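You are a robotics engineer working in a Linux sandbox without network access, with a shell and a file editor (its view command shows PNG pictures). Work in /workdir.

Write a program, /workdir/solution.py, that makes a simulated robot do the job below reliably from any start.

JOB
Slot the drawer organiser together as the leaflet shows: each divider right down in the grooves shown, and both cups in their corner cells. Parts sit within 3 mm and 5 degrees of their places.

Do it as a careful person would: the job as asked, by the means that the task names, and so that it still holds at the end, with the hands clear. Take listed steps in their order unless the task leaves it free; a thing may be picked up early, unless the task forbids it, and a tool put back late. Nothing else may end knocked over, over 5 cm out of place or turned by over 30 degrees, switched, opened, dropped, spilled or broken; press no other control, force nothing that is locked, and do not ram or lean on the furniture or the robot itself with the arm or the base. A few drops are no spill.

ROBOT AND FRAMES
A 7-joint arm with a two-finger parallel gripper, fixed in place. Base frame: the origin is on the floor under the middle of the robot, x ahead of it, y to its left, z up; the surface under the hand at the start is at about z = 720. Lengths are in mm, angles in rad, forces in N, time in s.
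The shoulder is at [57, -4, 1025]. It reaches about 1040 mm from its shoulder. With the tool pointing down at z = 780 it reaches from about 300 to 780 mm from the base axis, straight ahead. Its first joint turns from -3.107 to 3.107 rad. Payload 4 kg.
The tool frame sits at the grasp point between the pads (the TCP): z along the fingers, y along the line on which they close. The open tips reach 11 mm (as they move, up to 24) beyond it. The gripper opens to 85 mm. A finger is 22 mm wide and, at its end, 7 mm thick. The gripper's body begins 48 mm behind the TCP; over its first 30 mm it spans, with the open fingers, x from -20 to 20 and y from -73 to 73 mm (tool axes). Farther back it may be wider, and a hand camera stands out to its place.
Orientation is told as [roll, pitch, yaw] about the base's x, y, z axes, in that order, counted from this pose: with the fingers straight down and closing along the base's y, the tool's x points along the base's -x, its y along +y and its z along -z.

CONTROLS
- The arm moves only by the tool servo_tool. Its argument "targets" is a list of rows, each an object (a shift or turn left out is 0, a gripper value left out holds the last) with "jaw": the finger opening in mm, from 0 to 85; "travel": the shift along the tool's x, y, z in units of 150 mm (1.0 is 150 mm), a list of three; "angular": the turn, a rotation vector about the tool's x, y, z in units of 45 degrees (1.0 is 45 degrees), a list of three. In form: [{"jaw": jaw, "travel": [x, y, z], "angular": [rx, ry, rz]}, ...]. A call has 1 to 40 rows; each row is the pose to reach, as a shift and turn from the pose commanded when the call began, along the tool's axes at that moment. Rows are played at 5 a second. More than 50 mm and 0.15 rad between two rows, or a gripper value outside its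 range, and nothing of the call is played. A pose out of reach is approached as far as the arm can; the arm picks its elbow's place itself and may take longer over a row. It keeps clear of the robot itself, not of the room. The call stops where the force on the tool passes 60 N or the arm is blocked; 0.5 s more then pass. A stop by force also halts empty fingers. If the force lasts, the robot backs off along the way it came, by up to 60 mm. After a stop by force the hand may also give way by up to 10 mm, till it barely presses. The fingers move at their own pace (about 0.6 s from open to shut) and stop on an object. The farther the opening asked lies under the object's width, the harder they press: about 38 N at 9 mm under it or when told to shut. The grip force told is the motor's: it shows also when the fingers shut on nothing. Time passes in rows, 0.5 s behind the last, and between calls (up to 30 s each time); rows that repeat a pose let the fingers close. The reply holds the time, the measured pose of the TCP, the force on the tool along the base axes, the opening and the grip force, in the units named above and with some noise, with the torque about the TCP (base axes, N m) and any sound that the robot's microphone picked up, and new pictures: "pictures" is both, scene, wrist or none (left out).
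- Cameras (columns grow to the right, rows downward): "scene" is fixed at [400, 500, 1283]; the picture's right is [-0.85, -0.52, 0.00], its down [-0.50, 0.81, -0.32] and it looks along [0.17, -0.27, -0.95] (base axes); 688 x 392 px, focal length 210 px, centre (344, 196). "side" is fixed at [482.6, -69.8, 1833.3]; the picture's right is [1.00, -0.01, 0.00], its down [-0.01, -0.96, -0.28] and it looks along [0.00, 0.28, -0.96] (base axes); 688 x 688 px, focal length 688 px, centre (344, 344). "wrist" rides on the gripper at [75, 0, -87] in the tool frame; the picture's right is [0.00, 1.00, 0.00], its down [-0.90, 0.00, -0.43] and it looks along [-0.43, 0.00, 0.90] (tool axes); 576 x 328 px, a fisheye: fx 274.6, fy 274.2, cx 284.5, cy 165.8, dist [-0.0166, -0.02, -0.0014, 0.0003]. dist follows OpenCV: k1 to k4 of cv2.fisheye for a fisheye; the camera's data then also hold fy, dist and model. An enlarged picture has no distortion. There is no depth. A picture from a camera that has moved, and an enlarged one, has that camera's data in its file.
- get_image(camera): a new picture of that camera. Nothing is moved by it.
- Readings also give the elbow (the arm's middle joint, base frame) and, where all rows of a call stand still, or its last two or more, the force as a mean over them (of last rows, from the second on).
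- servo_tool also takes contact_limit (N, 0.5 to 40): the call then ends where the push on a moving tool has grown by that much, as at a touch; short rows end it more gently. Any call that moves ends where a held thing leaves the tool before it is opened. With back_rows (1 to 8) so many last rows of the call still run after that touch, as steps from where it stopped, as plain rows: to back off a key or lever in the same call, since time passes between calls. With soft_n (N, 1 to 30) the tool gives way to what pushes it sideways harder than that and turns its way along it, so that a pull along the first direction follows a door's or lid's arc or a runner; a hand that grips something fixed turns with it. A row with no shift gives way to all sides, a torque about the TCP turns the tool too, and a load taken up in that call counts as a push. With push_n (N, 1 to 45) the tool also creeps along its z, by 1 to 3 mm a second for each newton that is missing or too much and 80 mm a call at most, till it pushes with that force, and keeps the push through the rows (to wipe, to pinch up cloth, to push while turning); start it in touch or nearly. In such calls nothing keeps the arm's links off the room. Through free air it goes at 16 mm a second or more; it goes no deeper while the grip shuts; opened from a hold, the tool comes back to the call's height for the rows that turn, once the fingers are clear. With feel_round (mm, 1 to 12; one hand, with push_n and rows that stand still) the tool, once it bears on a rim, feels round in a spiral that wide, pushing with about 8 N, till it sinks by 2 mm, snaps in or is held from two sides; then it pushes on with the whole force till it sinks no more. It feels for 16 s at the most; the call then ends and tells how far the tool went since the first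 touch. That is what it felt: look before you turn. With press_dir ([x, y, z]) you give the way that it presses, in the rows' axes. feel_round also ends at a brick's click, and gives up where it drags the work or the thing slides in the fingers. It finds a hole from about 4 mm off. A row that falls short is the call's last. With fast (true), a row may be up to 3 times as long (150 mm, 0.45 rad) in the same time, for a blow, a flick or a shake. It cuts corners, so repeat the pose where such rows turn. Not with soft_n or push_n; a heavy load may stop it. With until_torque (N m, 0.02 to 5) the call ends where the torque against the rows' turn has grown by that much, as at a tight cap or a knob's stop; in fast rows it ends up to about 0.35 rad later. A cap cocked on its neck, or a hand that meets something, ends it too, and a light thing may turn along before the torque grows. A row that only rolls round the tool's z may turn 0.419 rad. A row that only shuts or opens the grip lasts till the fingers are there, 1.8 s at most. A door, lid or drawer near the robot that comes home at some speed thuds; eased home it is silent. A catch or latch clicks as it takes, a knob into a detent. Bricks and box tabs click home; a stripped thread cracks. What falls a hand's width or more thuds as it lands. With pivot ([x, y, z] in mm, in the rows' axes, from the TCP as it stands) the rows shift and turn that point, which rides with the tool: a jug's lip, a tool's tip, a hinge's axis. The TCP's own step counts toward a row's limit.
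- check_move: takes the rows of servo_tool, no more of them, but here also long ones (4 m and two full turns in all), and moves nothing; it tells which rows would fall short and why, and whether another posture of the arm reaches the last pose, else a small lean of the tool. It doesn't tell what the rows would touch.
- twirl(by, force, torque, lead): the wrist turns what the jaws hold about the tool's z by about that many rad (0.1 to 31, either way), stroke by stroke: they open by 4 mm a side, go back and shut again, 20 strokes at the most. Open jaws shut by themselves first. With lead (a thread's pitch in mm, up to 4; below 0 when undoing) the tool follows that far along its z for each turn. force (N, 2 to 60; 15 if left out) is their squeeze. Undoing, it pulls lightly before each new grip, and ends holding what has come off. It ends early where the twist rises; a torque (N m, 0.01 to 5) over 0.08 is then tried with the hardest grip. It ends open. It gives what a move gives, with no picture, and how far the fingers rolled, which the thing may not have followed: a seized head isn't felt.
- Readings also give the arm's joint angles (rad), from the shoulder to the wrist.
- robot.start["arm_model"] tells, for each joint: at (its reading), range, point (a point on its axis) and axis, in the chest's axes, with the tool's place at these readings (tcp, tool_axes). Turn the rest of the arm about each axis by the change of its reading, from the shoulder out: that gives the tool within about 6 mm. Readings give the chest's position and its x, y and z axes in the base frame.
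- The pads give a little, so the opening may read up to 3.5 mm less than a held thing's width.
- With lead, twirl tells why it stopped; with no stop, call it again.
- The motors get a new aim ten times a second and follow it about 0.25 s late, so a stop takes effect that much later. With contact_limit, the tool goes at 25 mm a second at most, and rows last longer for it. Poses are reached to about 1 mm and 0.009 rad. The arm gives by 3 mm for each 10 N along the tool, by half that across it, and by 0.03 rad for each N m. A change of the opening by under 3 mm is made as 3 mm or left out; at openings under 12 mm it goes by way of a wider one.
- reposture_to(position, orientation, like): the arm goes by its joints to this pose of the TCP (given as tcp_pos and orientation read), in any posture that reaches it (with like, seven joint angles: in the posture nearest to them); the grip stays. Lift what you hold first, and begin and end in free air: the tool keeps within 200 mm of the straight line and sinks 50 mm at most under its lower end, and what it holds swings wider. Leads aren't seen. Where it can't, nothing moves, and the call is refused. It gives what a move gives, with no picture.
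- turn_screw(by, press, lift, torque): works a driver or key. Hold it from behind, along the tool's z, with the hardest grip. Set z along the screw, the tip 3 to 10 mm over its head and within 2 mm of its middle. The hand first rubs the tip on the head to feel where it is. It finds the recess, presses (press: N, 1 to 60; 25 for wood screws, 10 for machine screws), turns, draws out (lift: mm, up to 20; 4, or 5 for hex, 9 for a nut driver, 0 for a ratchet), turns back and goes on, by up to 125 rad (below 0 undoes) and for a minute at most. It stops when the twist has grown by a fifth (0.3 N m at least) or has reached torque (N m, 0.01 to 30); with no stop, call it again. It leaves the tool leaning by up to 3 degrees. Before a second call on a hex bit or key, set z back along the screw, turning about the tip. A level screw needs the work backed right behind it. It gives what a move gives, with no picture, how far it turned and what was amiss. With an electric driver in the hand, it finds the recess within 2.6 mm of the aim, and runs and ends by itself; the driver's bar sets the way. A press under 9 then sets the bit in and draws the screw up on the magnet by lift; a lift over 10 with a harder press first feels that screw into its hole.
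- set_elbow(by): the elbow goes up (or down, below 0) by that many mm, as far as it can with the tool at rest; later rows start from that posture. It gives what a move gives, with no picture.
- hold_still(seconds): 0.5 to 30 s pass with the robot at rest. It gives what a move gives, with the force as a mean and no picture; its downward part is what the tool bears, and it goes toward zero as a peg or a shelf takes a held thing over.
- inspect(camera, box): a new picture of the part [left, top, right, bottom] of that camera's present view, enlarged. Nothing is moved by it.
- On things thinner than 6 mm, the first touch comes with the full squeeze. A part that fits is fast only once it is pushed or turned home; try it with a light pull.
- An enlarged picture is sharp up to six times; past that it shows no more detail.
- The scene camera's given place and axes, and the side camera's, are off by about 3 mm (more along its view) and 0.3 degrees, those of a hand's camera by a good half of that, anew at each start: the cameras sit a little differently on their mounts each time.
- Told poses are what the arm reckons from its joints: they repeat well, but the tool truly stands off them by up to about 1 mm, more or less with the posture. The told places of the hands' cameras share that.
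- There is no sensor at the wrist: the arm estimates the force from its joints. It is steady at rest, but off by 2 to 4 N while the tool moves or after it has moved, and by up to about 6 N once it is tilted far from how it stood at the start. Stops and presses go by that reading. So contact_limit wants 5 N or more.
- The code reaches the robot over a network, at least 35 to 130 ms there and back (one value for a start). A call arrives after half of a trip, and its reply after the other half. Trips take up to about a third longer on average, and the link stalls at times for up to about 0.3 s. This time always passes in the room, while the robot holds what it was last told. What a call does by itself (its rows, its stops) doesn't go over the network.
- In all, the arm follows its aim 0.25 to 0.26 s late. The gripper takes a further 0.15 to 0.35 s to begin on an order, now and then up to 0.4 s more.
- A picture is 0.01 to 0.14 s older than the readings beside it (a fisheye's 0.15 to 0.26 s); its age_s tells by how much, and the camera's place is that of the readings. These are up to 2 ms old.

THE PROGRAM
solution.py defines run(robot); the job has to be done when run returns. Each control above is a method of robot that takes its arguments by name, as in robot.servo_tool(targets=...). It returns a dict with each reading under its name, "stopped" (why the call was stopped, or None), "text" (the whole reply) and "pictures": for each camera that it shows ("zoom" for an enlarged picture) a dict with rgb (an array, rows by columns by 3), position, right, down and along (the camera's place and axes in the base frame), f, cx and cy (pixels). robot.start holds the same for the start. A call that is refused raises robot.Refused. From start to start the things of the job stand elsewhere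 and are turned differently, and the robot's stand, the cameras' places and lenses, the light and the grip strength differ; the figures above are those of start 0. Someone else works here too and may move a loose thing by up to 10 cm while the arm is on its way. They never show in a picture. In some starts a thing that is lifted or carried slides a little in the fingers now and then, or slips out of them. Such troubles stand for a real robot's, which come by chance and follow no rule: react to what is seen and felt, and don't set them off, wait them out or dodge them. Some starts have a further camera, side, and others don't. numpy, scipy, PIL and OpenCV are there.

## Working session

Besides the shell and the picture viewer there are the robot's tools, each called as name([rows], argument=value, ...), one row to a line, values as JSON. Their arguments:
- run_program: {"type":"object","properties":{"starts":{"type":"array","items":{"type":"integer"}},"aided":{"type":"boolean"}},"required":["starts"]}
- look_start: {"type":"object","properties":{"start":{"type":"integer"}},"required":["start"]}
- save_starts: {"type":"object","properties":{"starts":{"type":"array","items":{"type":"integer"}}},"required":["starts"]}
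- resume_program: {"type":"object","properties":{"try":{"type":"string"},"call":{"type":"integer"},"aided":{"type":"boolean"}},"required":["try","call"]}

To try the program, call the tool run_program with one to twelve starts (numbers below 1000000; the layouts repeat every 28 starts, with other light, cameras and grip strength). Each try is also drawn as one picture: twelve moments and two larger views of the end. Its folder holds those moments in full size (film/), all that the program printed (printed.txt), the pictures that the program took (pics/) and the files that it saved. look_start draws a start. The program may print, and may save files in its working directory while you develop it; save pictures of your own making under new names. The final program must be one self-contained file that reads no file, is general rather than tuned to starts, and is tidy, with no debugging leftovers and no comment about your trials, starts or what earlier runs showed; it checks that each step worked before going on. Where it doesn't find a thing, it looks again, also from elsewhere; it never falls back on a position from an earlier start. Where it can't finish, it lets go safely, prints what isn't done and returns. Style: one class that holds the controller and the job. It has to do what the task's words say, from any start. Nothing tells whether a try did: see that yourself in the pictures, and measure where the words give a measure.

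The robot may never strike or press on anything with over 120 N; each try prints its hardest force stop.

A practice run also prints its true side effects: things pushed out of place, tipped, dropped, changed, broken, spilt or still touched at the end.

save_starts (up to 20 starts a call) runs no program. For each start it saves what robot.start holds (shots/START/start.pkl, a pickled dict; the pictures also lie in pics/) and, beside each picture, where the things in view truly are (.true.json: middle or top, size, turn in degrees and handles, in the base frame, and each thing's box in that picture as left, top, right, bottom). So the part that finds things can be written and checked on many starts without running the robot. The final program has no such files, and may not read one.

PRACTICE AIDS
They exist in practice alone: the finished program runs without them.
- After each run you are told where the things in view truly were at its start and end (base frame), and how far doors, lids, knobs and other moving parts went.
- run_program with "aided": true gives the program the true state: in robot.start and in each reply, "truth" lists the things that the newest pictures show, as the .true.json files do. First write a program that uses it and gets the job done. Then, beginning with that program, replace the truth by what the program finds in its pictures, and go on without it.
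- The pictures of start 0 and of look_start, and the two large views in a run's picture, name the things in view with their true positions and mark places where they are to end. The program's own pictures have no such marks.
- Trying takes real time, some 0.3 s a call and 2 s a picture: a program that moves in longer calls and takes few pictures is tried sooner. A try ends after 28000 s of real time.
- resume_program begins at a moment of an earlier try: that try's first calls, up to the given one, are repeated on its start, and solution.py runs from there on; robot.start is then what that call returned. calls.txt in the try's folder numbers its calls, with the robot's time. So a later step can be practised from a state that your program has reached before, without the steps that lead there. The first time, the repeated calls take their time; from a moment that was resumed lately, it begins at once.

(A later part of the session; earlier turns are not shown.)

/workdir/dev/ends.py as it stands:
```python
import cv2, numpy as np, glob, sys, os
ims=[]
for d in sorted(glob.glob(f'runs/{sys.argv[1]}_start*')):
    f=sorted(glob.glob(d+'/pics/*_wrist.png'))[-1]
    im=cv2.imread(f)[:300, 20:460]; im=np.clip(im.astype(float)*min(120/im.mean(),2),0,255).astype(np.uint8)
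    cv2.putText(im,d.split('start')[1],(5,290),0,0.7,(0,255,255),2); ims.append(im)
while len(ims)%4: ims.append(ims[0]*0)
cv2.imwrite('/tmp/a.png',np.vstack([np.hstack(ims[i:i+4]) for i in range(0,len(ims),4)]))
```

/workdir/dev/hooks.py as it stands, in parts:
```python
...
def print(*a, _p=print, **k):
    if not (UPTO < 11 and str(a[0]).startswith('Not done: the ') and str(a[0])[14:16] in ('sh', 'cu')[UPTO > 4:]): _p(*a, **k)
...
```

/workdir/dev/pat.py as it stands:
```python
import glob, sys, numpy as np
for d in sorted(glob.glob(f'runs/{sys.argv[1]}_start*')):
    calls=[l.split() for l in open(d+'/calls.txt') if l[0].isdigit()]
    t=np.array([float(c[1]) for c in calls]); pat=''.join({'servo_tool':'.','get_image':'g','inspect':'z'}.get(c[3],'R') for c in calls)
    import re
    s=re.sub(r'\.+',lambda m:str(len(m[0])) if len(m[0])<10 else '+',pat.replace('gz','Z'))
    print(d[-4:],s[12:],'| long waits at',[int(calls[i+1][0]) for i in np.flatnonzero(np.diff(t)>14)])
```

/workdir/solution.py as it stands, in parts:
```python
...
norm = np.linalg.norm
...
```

run_program(starts=[1024,1025,1026,1027,1028,1029,1030,1031], aided=false)

```text
start 1024: the program ran to its end; ended at 499 s after 263 calls; force stops 0; side effects: none; picture: runs/036_start1024/film.png
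truly, at the start (base frame, mm): long divider middle [368.0, 312.0, 752.0], turned -45.0 degrees; cross divider middle [302.0, 568.0, 752.0], turned -45.0 degrees; square cup middle [246.0, 776.0, 754.0], turned 15.0 degrees; long divider middle [558.0, 501.0, 752.0], turned -45.0 degrees; cross divider middle [624.0, 245.0, 752.0], turned -45.0 degrees; square cup middle [778.0, 177.0, 759.0], turned -97.0 degrees; short divider middle [308.0, 647.0, 752.0], turned -45.0 degrees; short divider middle [226.0, 566.0, 752.0], turned -45.0 degrees; short divider middle [704.0, 251.0, 752.0], turned -45.0 degrees; short divider middle [622.0, 170.0, 752.0], turned -45.0 degrees; short divider middle [661.0, 131.0, 752.0], turned -45.0 degrees; bamboo drawer tray middle [463.0, 406.0, 754.0], turned -45.0 degrees
truly, at the end (base frame, mm): long divider middle [440.0, 385.0, 757.0], turned -45.0 degrees; cross divider middle [543.0, 329.0, 757.0], turned -45.0 degrees; square cup middle [519.0, 261.0, 764.0], turned -45.0 degrees; long divider middle [487.0, 431.0, 757.0], turned -45.0 degrees; cross divider middle [499.0, 373.0, 757.0], turned -45.0 degrees; square cup middle [613.0, 354.0, 764.0], turned -45.0 degrees; short divider middle [429.0, 536.0, 757.0], turned -45.0 degrees; short divider middle [468.0, 497.0, 757.0], turned -45.0 degrees; short divider middle [507.0, 458.0, 757.0], turned -45.0 degrees; short divider middle [421.0, 450.0, 757.0], turned -45.0 degrees; short divider middle [336.0, 443.0, 757.0], turned -45.0 degrees; bamboo drawer tray middle [463.0, 408.0, 754.0], turned -45.0 degrees; organiser kit board middle [463.0, 407.0, 732.0], turned -45.0 degrees; organiser leaflet middle [643.0, 698.0, 853.0], turned -58.0 degrees
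truly, parts that move: vice handle turns from 0 (shut) to 4900 (open) degrees: 0 at the start, 0 to 0 on the way, 0 at the end; vice jaw slides from -2 (shut) to 55 (open) mm: -2 at the start, -2 to -2 on the way, -2 at the end

start 1025: the program ran to its end; ended at 563 s after 273 calls; force stops 0; side effects: none; picture: runs/036_start1025/film.png
truly, at the start (base frame, mm): long divider middle [404.0, 276.0, 752.0], turned -45.0 degrees; cross divider middle [337.0, 532.0, 752.0], turned -45.0 degrees; square cup middle [287.0, 749.0, 753.0], turned -55.0 degrees; long divider middle [593.0, 466.0, 752.0], turned -45.0 degrees; cross divider middle [660.0, 210.0, 752.0], turned -45.0 degrees; square cup middle [803.0, 167.0, 759.0], turned -133.0 degrees; short divider middle [343.0, 612.0, 752.0], turned -45.0 degrees; short divider middle [262.0, 530.0, 752.0], turned -45.0 degrees; short divider middle [739.0, 216.0, 752.0], turned -45.0 degrees; short divider middle [658.0, 134.0, 752.0], turned -45.0 degrees; short divider middle [697.0, 95.0, 752.0], turned -45.0 degrees; bamboo drawer tray middle [499.0, 371.0, 754.0], turned -45.0 degrees; organiser kit board middle [499.0, 371.0, 732.0], turned -45.0 degrees; orange t-shirt middle [866.0, -50.0, 764.0], its own corners (two of the hem, then the upper outer ends) [[805.0, -122.0, 723.0], [860.0, -30.0, 722.0], [900.0, -198.0, 732.0], [775.0, -57.0, 721.0]], the middle of its top edge [966.0, 5.0, 725.0], 12% lying open
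truly, at the end (base frame, mm): long divider middle [477.0, 348.0, 757.0], turned -45.0 degrees; cross divider middle [579.0, 293.0, 757.0], turned -45.0 degrees; square cup middle [555.0, 225.0, 764.0], turned -135.0 degrees; long divider middle [523.0, 395.0, 757.0], turned -45.0 degrees; cross divider middle [535.0, 336.0, 757.0], turned -45.0 degrees; square cup middle [648.0, 318.0, 764.0], turned -135.0 degrees; short divider middle [465.0, 500.0, 757.0], turned -45.0 degrees; short divider middle [504.0, 461.0, 757.0], turned -45.0 degrees; short divider middle [543.0, 422.0, 757.0], turned -45.0 degrees; short divider middle [457.0, 415.0, 757.0], turned -45.0 degrees; short divider middle [372.0, 407.0, 757.0], turned -45.0 degrees; bamboo drawer tray middle [500.0, 371.0, 754.0], turned -45.0 degrees; organiser kit board middle [499.0, 371.0, 732.0], turned -45.0 degrees; organiser leaflet middle [724.0, 537.0, 853.0], turned -48.0 degrees
truly, parts that move: vice handle turns from 0 (shut) to 4900 (open) degrees: 0 at the start, 0 to 0 on the way, 0 at the end; vice jaw slides from -2 (shut) to 55 (open) mm: -2 at the start, -2 to -2 on the way, -2 at the end

start 1026: the program ran to its end; ended at 519 s after 264 calls; force stops 0; side effects: none; picture: runs/036_start1026/film.png
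truly, at the start (base frame, mm): long divider middle [474.0, 206.0, 752.0], turned -45.0 degrees; cross divider middle [408.0, 462.0, 752.0], turned -45.0 degrees; square cup middle [364.0, 605.0, 759.0], turned 80.0 degrees; long divider middle [664.0, 395.0, 752.0], turned -45.0 degrees; cross divider middle [730.0, 139.0, 752.0], turned -45.0 degrees; square cup middle [856.0, 99.0, 759.0], turned -45.0 degrees; short divider middle [414.0, 541.0, 752.0], turned -45.0 degrees; short divider middle [332.0, 460.0, 752.0], turned -45.0 degrees; short divider middle [810.0, 145.0, 752.0], turned -45.0 degrees; short divider middle [728.0, 64.0, 752.0], turned -45.0 degrees; short divider middle [767.0, 25.0, 752.0], turned -45.0 degrees
truly, at the end (base frame, mm): long divider middle [547.0, 278.0, 757.0], turned -45.0 degrees; cross divider middle [650.0, 222.0, 757.0], turned -45.0 degrees; square cup middle [719.0, 247.0, 764.0], turned 135.0 degrees; long divider middle [594.0, 325.0, 757.0], turned -45.0 degrees; cross divider middle [606.0, 266.0, 757.0], turned -45.0 degrees; square cup middle [625.0, 154.0, 764.0], turned -45.0 degrees; short divider middle [536.0, 429.0, 757.0], turned -45.0 degrees; short divider middle [575.0, 390.0, 757.0], turned -45.0 degrees; short divider middle [528.0, 344.0, 757.0], turned -45.0 degrees; short divider middle [613.0, 352.0, 757.0], turned -45.0 degrees; short divider middle [442.0, 336.0, 757.0], turned -45.0 degrees; bamboo drawer tray middle [570.0, 301.0, 754.0], turned -45.0 degrees; organiser kit board middle [569.0, 301.0, 732.0], turned -45.0 degrees; organiser leaflet middle [761.0, 585.0, 853.0], turned -37.0 degrees
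truly, parts that move: vice handle turns from 0 (shut) to 4900 (open) degrees: 0 at the start, 0 to 0 on the way, 0 at the end; vice jaw slides from -2 (shut) to 55 (open) mm: -2 at the start, -2 to -2 on the way, -2 at the end

start 1027: the program ran to its end; ended at 522 s after 265 calls; force stops 0; side effects: none; picture: runs/036_start1027/film.png
truly, at the start (base frame, mm): long divider middle [439.0, 170.0, 752.0], turned -45.0 degrees; cross divider middle [373.0, 426.0, 752.0], turned -45.0 degrees; square cup middle [341.0, 604.0, 759.0], turned -141.0 degrees; long divider middle [629.0, 360.0, 752.0], turned -45.0 degrees; cross divider middle [695.0, 104.0, 752.0], turned -45.0 degrees; square cup middle [851.0, 54.0, 759.0], turned -17.0 degrees; short divider middle [378.0, 506.0, 752.0], turned -45.0 degrees; short divider middle [297.0, 424.0, 752.0], turned -45.0 degrees; short divider middle [774.0, 109.0, 752.0], turned -45.0 degrees; short divider middle [693.0, 28.0, 752.0], turned -45.0 degrees; short divider middle [732.0, -11.0, 752.0], turned -45.0 degrees; bamboo drawer tray middle [534.0, 265.0, 754.0], turned -45.0 degrees; organiser kit board middle [534.0, 265.0, 732.0], turned -45.0 degrees; organiser leaflet middle [843.0, 438.0, 853.0], turned -27.0 degrees
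truly, at the end (base frame, mm): long divider middle [512.0, 242.0, 757.0], turned -45.0 degrees; cross divider middle [614.0, 186.0, 757.0], turned -45.0 degrees; square cup middle [684.0, 211.0, 764.0], turned 135.0 degrees; long divider middle [558.0, 289.0, 757.0], turned -45.0 degrees; cross divider middle [571.0, 230.0, 757.0], turned -45.0 degrees; square cup middle [591.0, 118.0, 764.0], turned 45.0 degrees; short divider middle [500.0, 394.0, 757.0], turned -45.0 degrees; short divider middle [539.0, 355.0, 757.0], turned -45.0 degrees; short divider middle [578.0, 316.0, 757.0], turned -45.0 degrees; short divider middle [493.0, 308.0, 757.0], turned -44.0 degrees; short divider middle [407.0, 301.0, 757.0], turned -45.0 degrees; bamboo drawer tray middle [535.0, 265.0, 754.0], turned -45.0 degrees; organiser kit board middle [534.0, 265.0, 732.0], turned -45.0 degrees; organiser leaflet middle [843.0, 438.0, 853.0], turned -27.0 degrees
truly, parts that move: vice handle turns from 0 (shut) to 4900 (open) degrees: 0 at the start, 0 to 0 on the way, 0 at the end; vice jaw slides from -2 (shut) to 55 (open) mm: -2 at the start, -2 to -2 on the way, -2 at the end

start 1028: the program ran to its end; ended at 490 s after 249 calls; force stops 0; side effects: none; picture: runs/036_start1028/film.png
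truly, at the start (base frame, mm): long divider middle [404.0, 206.0, 752.0], turned -45.0 degrees; cross divider middle [337.0, 462.0, 752.0], turned -45.0 degrees; square cup middle [335.0, 626.0, 759.0], turned -22.0 degrees; long divider middle [593.0, 395.0, 752.0], turned -45.0 degrees; cross divider middle [660.0, 139.0, 752.0], turned -45.0 degrees; square cup middle [796.0, 83.0, 759.0], turned 49.0 degrees; short divider middle [343.0, 541.0, 752.0], turned -45.0 degrees; short divider middle [262.0, 460.0, 752.0], turned -45.0 degrees; short divider middle [739.0, 145.0, 752.0], turned -45.0 degrees; short divider middle [658.0, 64.0, 752.0], turned -45.0 degrees; short divider middle [697.0, 25.0, 752.0], turned -45.0 degrees; bamboo drawer tray middle [499.0, 301.0, 754.0], turned -45.0 degrees; organiser kit board middle [499.0, 301.0, 732.0], turned -45.0 degrees
truly, at the end (base frame, mm): long divider middle [476.0, 278.0, 757.0], turned -45.0 degrees; cross divider middle [579.0, 222.0, 757.0], turned -45.0 degrees; square cup middle [555.0, 154.0, 764.0], turned -45.0 degrees; long divider middle [523.0, 324.0, 757.0], turned -45.0 degrees; cross divider middle [535.0, 266.0, 757.0], turned -45.0 degrees; square cup middle [648.0, 247.0, 764.0], turned 45.0 degrees; short divider middle [465.0, 429.0, 757.0], turned -45.0 degrees; short divider middle [504.0, 390.0, 757.0], turned -45.0 degrees; short divider middle [543.0, 351.0, 757.0], turned -45.0 degrees; short divider middle [458.0, 344.0, 757.0], turned -45.0 degrees; short divider middle [372.0, 336.0, 757.0], turned -45.0 degrees; bamboo drawer tray middle [500.0, 301.0, 754.0], turned -45.0 degrees; organiser kit board middle [499.0, 301.0, 732.0], turned -45.0 degrees; organiser leaflet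 middle [744.0, 504.0, 853.0], turned -40.0 degrees
truly, parts that move: vice handle turns from 0 (shut) to 4900 (open) degrees: 0 at the start, 0 to 0 on the way, 0 at the end; vice jaw slides from -2 (shut) to 55 (open) mm: -2 at the start, -2 to -2 on the way, -2 at the end

start 1029: the program ran to its end; ended at 526 s after 266 calls; force stops 0; side effects: none; picture: runs/036_start1029/film.png
truly, at the start (base frame, mm): long divider middle [439.0, 170.0, 752.0], turned -45.0 degrees; cross divider middle [373.0, 426.0, 752.0], turned -45.0 degrees; square cup middle [371.0, 583.0, 759.0], turned 116.0 degrees; long divider middle [629.0, 360.0, 752.0], turned -45.0 degrees; cross divider middle [695.0, 104.0, 752.0], turned -45.0 degrees; square cup middle [839.0, 80.0, 759.0], turned -48.0 degrees; short divider middle [378.0, 506.0, 752.0], turned -45.0 degrees; short divider middle [297.0, 424.0, 752.0], turned -45.0 degrees; short divider middle [774.0, 110.0, 752.0], turned -45.0 degrees; short divider middle [693.0, 28.0, 752.0], turned -45.0 degrees; short divider middle [732.0, -11.0, 752.0], turned -45.0 degrees; orange t-shirt middle [901.0, -156.0, 764.0], its own corners (two of the hem, then the upper outer ends) [[840.0, -228.0, 723.0], [895.0, -136.0, 722.0], [935.0, -304.0, 732.0], [810.0, -162.0, 721.0]], the middle of its top edge [1001.0, -101.0, 725.0], 12% lying open
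truly, at the end (base frame, mm): long divider middle [512.0, 243.0, 757.0], turned -45.0 degrees; cross divider middle [614.0, 187.0, 757.0], turned -45.0 degrees; square cup middle [684.0, 211.0, 764.0], turned 45.0 degrees; long divider middle [558.0, 289.0, 757.0], turned -45.0 degrees; cross divider middle [571.0, 230.0, 757.0], turned -45.0 degrees; square cup middle [590.0, 119.0, 764.0], turned -45.0 degrees; short divider middle [501.0, 393.0, 757.0], turned -45.0 degrees; short divider middle [539.0, 355.0, 757.0], turned -45.0 degrees; short divider middle [578.0, 316.0, 757.0], turned -45.0 degrees; short divider middle [493.0, 309.0, 757.0], turned -45.0 degrees; short divider middle [407.0, 301.0, 757.0], turned -45.0 degrees; bamboo drawer tray middle [535.0, 265.0, 754.0], turned -45.0 degrees; organiser kit board middle [534.0, 265.0, 732.0], turned -45.0 degrees; organiser leaflet middle [740.0, 466.0, 853.0], turned -40.0 degrees
truly, parts that move: vice handle turns from 0 (shut) to 4900 (open) degrees: 0 at the start, 0 to 0 on the way, 0 at the end; vice jaw slides from -2 (shut) to 55 (open) mm: -2 at the start, -2 to -2 on the way, -2 at the end

start 1030: the program ran to its end; ended at 547 s after 281 calls; force stops 0; side effects: none; picture: runs/036_start1030/film.png
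truly, at the start (base frame, mm): long divider middle [404.0, 276.0, 752.0], turned -45.0 degrees; cross divider middle [337.0, 532.0, 752.0], turned -45.0 degrees; square cup middle [307.0, 669.0, 759.0], turned 76.0 degrees; long divider middle [616.0, 491.0, 740.0], turned 137.0 degrees; cross divider middle [660.0, 210.0, 752.0], turned -45.0 degrees; square cup middle [865.0, 147.0, 753.0], turned 38.0 degrees; short divider middle [343.0, 612.0, 752.0], turned -45.0 degrees; short divider middle [262.0, 530.0, 752.0], turned -45.0 degrees; short divider middle [739.0, 216.0, 752.0], turned -45.0 degrees; short divider middle [658.0, 134.0, 752.0], turned -45.0 degrees; short divider middle [697.0, 95.0, 752.0], turned -45.0 degrees; bamboo drawer tray middle [499.0, 371.0, 754.0], turned -45.0 degrees; organiser kit board middle [499.0, 371.0, 732.0], turned -45.0 degrees
truly, at the end (base frame, mm): long divider middle [476.0, 349.0, 757.0], turned -45.0 degrees; cross divider middle [579.0, 293.0, 757.0], turned -45.0 degrees; square cup middle [647.0, 318.0, 764.0], turned -45.0 degrees; long divider middle [523.0, 396.0, 757.0], turned -45.0 degrees; cross divider middle [535.0, 337.0, 757.0], turned -45.0 degrees; square cup middle [556.0, 225.0, 764.0], turned -45.0 degrees; short divider middle [465.0, 500.0, 757.0], turned -45.0 degrees; short divider middle [503.0, 461.0, 757.0], turned -45.0 degrees; short divider middle [542.0, 423.0, 757.0], turned -45.0 degrees; short divider middle [457.0, 415.0, 757.0], turned -45.0 degrees; short divider middle [372.0, 407.0, 757.0], turned -45.0 degrees; bamboo drawer tray middle [499.0, 372.0, 754.0], turned -45.0 degrees; organiser kit board middle [499.0, 371.0, 732.0], turned -45.0 degrees; organiser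 leaflet middle [743.0, 595.0, 853.0], turned -53.0 degrees
truly, parts that move: vice handle turns from 0 (shut) to 4900 (open) degrees: 0 at the start, 0 to 0 on the way, 0 at the end; vice jaw slides from -2 (shut) to 55 (open) mm: -2 at the start, -2 to -2 on the way, -2 at the end

start 1031: the program ran to its end; ended at 520 s after 268 calls; force stops 0; side effects: none; picture: runs/036_start1031/film.png
truly, at the start (base frame, mm): long divider middle [404.0, 135.0, 752.0], turned -45.0 degrees; cross divider middle [337.0, 391.0, 752.0], turned -45.0 degrees; square cup middle [300.0, 563.0, 759.0], turned -111.0 degrees; long divider middle [593.0, 324.0, 752.0], turned -45.0 degrees; cross divider middle [660.0, 68.0, 752.0], turned -45.0 degrees; square cup middle [872.0, 9.0, 752.0], turned 41.0 degrees; short divider middle [343.0, 470.0, 752.0], turned -45.0 degrees; short divider middle [262.0, 389.0, 752.0], turned -45.0 degrees; short divider middle [739.0, 74.0, 752.0], turned -45.0 degrees; short divider middle [658.0, -7.0, 752.0], turned -45.0 degrees; short divider middle [696.0, -46.0, 752.0], turned -45.0 degrees
truly, at the end (base frame, mm): long divider middle [477.0, 207.0, 757.0], turned -45.0 degrees; cross divider middle [579.0, 151.0, 757.0], turned -45.0 degrees; square cup middle [648.0, 176.0, 764.0], turned -135.0 degrees; long divider middle [523.0, 254.0, 757.0], turned -45.0 degrees; cross divider middle [536.0, 195.0, 757.0], turned -45.0 degrees; square cup middle [555.0, 83.0, 764.0], turned 45.0 degrees; short divider middle [465.0, 358.0, 757.0], turned -45.0 degrees; short divider middle [504.0, 319.0, 757.0], turned -45.0 degrees; short divider middle [543.0, 281.0, 757.0], turned -45.0 degrees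; short divider middle [458.0, 273.0, 757.0], turned -45.0 degrees; short divider middle [372.0, 265.0, 757.0], turned -45.0 degrees; bamboo drawer tray middle [500.0, 230.0, 754.0], turned -45.0 degrees; organiser kit board middle [499.0, 230.0, 732.0], turned -45.0 degrees; organiser leaflet middle [716.0, 465.0, 853.0], turned -60.0 degrees
truly, parts that move: vice handle turns from 0 (shut) to 4900 (open) degrees: 0 at the start, 0 to 0 on the way, 0 at the end
```

```bash
cd /workdir; python dev/ends.py 036; python dev/pat.py 036; python - <<'E'
import numpy as np
D={1024:"463 408|440 385 543 329 519 261 487 431 499 373 613 354 429 536 468 497 507 458 421 450 336 443",
1025:"500 371|477 348 579 293 555 225 523 395 535 336 648 318 465 500 504 461 543 422 457 415 372 407",
1026:"570 301|547 278 650 222 719 247 594 325 606 266 625 154 536 429 575 390 528 344 613 352 442 336",
1027:"535 265|512 242 614 186 684 211 558 289 571 230 591 118 500 394 539 355 578 316 493 308 407 301",
1028:"500 301|476 278 579 222 555 154 523 324 535 266 648 247 465 429 504 390 543 351 458 344 372 336",
1029:"535 265|512 243 614 187 684 211 558 289 571 230 590 119 501 393 539 355 578 316 493 309 407 301",
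1030:"499 372|476 349 579 293 647 318 523 396 535 337 556 225 465 500 503 461 542 423 457 415 372 407",
1031:"500 230|477 207 579 151 648 176 523 254 536 195 555 83 465 358 504 319 543 281 458 273 372 265"}
S=np.array([(0,-33),(0,33),(50.2,0),(112.1,0),(-115,66.2),(-60,66.2),(-5,66.2),(-60,0),(-115,-66.2),(143.1,66),(143.1,-66)])
for s,t in D.items():
    c,p=[np.array(x.split(),float) for x in t.split('|')]; p=p.reshape(-1,2)-c
    uv=np.c_[p[:,0]-p[:,1],p[:,0]+p[:,1]]/2**.5; d=np.linalg.norm(uv[:,None]-S,axis=2)
    print(s,'worst %.1f'%d.min(1).max(),'seats',len(set(d.argmin(1))),end='; ')
E
cmp solution.py runs/036_start1031/solution.py && echo same
```

```text
1024 g1g6Z1Z7g1g6Z1Z7g1g6Z1Z7g1g6Z1Z7g1g6Z1Z7g1g6Z1Z7g1g6Z1Z7g1g6Z1Z7g1g7Z1Z7g1g6g1g6g1g6g6g6g1g7g1g1g1g1 | long waits at [16]
1025 g1g6Z1Z7g1g6Z1Z9g1g6Z1Z7g1g6Z1Z7g1g6Z1Z7g1g6Z1Z7g1g6Z1Z7g1g6Z1Z7g1g7Z1Z7g1g6g1g6g1g8g1g1g2g1g1g2g6g1g6g1g1g1g1 | long waits at [16, 248]
1026 g1g6Z1Z7g1g6Z1Z7g1g6Z1Z7g1g6Z1Z7g1g6Z1Z7g1g6Z1Z7g1g6Z1Z7g1g6Z1Z7g1g7Z1Z7g1g7g1g6g1g7g6g6g1g6g1g1g1g1 | long waits at [16]
1027 g1g6Z1Z7g1g6Z1Z7g1g6Z1Z7g1g6Z1Z7g1g6Z1Z7g1g6Z1Z7g1g6Z1Z7g1g6Z1Z7g1g7Z1Z7g1g7g1g7g1g7g6g6g1g6g1g1g1g1 | long waits at [16]
1028 g1g6Z1Z7g1g6Z1Z7g1g6Z1Z7g1g6Z1Z7g1g6Z1Z7g1g6Z1Z7g1g6Z1Z7g1g6Z1Z7g1g7Z1Z7g1g6g1g6g1g7g1g6g1g1g1g1 | long waits at [16]
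1029 g1g6Z1Z7g1g6Z1Z9g1g6Z1Z7g1g6Z1Z7g1g6Z1Z7g1g6Z1Z7g1g6Z1Z7g1g6Z1Z7g1g7Z1Z7g1g7g1g6g1g7g6g6g1g6g1g1g1g1 | long waits at [16]
1030 g1g6Z1Z7g1g7Z2g5Z3Z1Z7g1g6Z1Z7g1g6Z1Z7g1g6Z1Z7g1g6Z1Z7g1g6Z1Z7g1g6Z1Z7g1g7Z1Z7g1g7g1g6g1g7g7g6g1g6g1g1g1g1 | long waits at [16]
1031 g1g6Z1Z7g1g6Z1Z7g1g6Z1Z7g1g6Z1Z7g1g6Z1Z7g1g6Z1Z7g1g6Z1Z7g1g6Z1Z7g1g7Z1Z7g1g7g1g7g2g7g7g6g1g7g1g1g1g1 | long waits at [16]
1024 worst 2.2 seats 11; 1025 worst 1.9 seats 11; 1026 worst 1.3 seats 11; 1027 worst 1.7 seats 11; 1028 worst 1.0 seats 11; 1029 worst 1.9 seats 11; 1030 worst 2.6 seats 11; 1031 worst 1.0 seats 11; same
```

View /tmp/a.png

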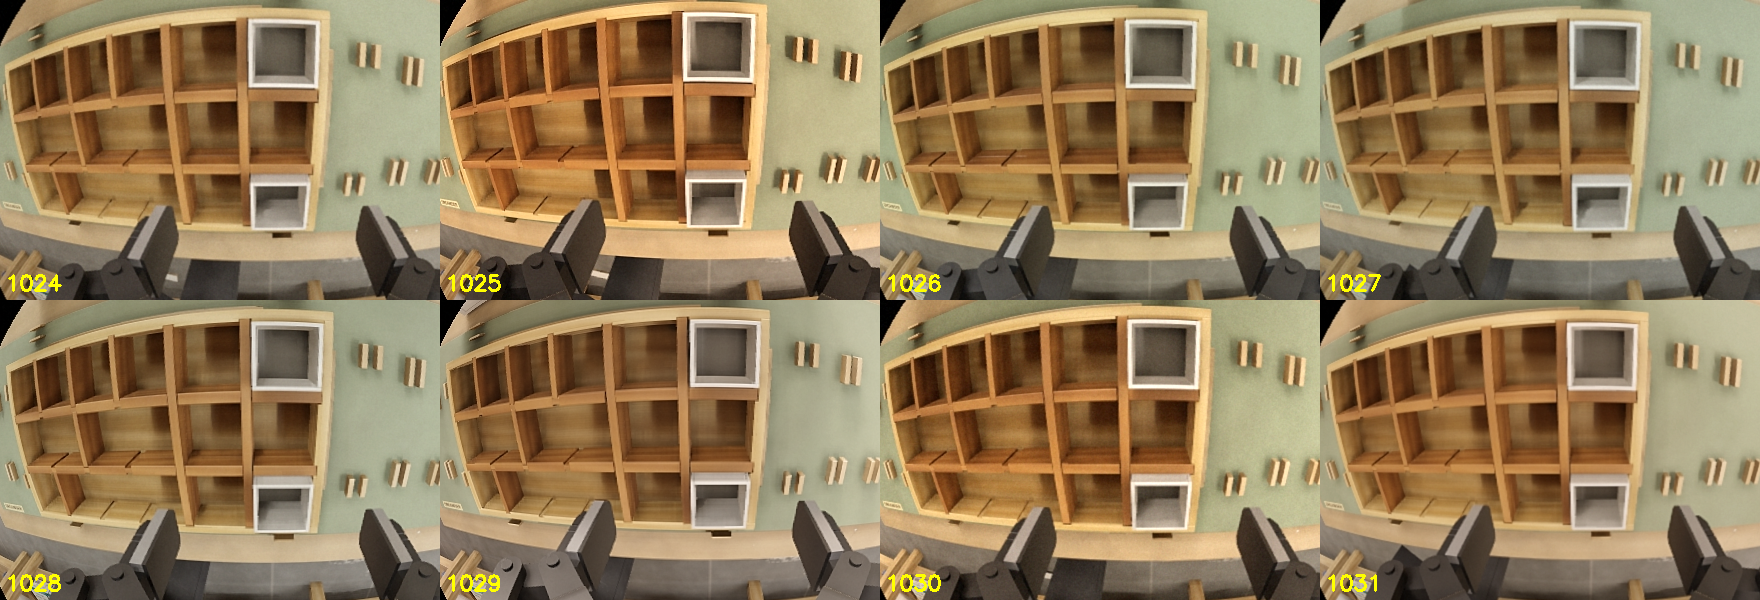

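```bash
cd /workdir/runs/036_start1025; python - <<'E'
import cv2, numpy as np, glob, os
fs=sorted(glob.glob('pics/*_wrist.png'))[-14:-6]
fs=[fs[i] for i in (0,1,2,7)]
ims=[]
for f in fs:
    im=cv2.imread(f); cv2.putText(im,os.path.basename(f)[:3],(5,20),0,0.7,(0,255,255),2); ims.append(im)
cv2.imwrite('/tmp/a.png',np.vstack([np.hstack(ims[i:i+2]) for i in range(0,len(ims),2)]))
E
sed -n 232,245p calls.txt | awk '{printf "%s:%s:%s  ", $1,$2,substr($4,1,5)}'; echo; grep -c "" /workdir/solution.py; grep -c "^class " /workdir/solution.py
```

```text
232:455.3:servo  233:458.0:servo  234:463.4:servo  235:465.6:servo  236:465.7:get_i  237:470.0:servo  238:470.1:get_i  239:474.5:servo  240:474.6:get_i  241:487.3:servo  242:490.1:servo  243:490.2:get_i  244:494.5:servo  245:494.6:get_i  
1493
1
```

View /tmp/a.png

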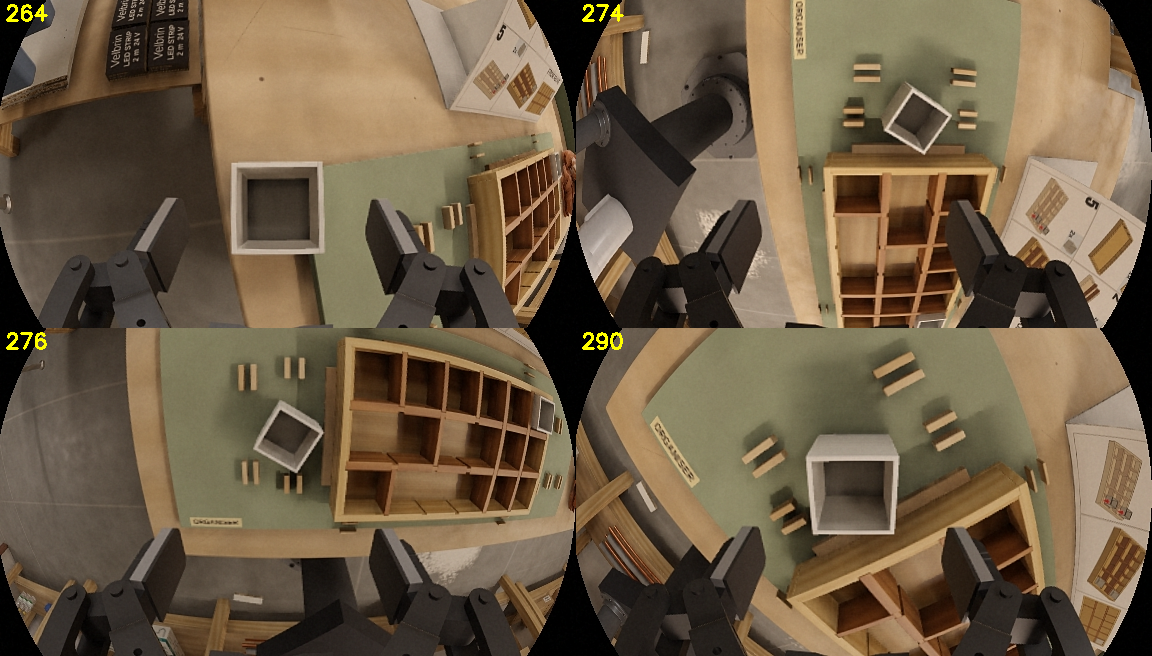

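```bash
cd /workdir && cmp solution.py dev/main_v12.py && echo "identical to v12" && wc -l solution.py && python3 -c "import ast;t=ast.parse(open('solution.py').read());print([ (type(n).__name__,n.name) for n in t.body if isinstance(n,(ast.ClassDef,ast.FunctionDef))])" && grep -nE "open\(|pickle|truth|imwrite|\.save\(|np\.load|imread" solution.py; echo "grep rc: $?"
```

```text
identical to v12
1493 solution.py
[('ClassDef', 'Organiser'), ('FunctionDef', 'run')]
grep rc: 1
```

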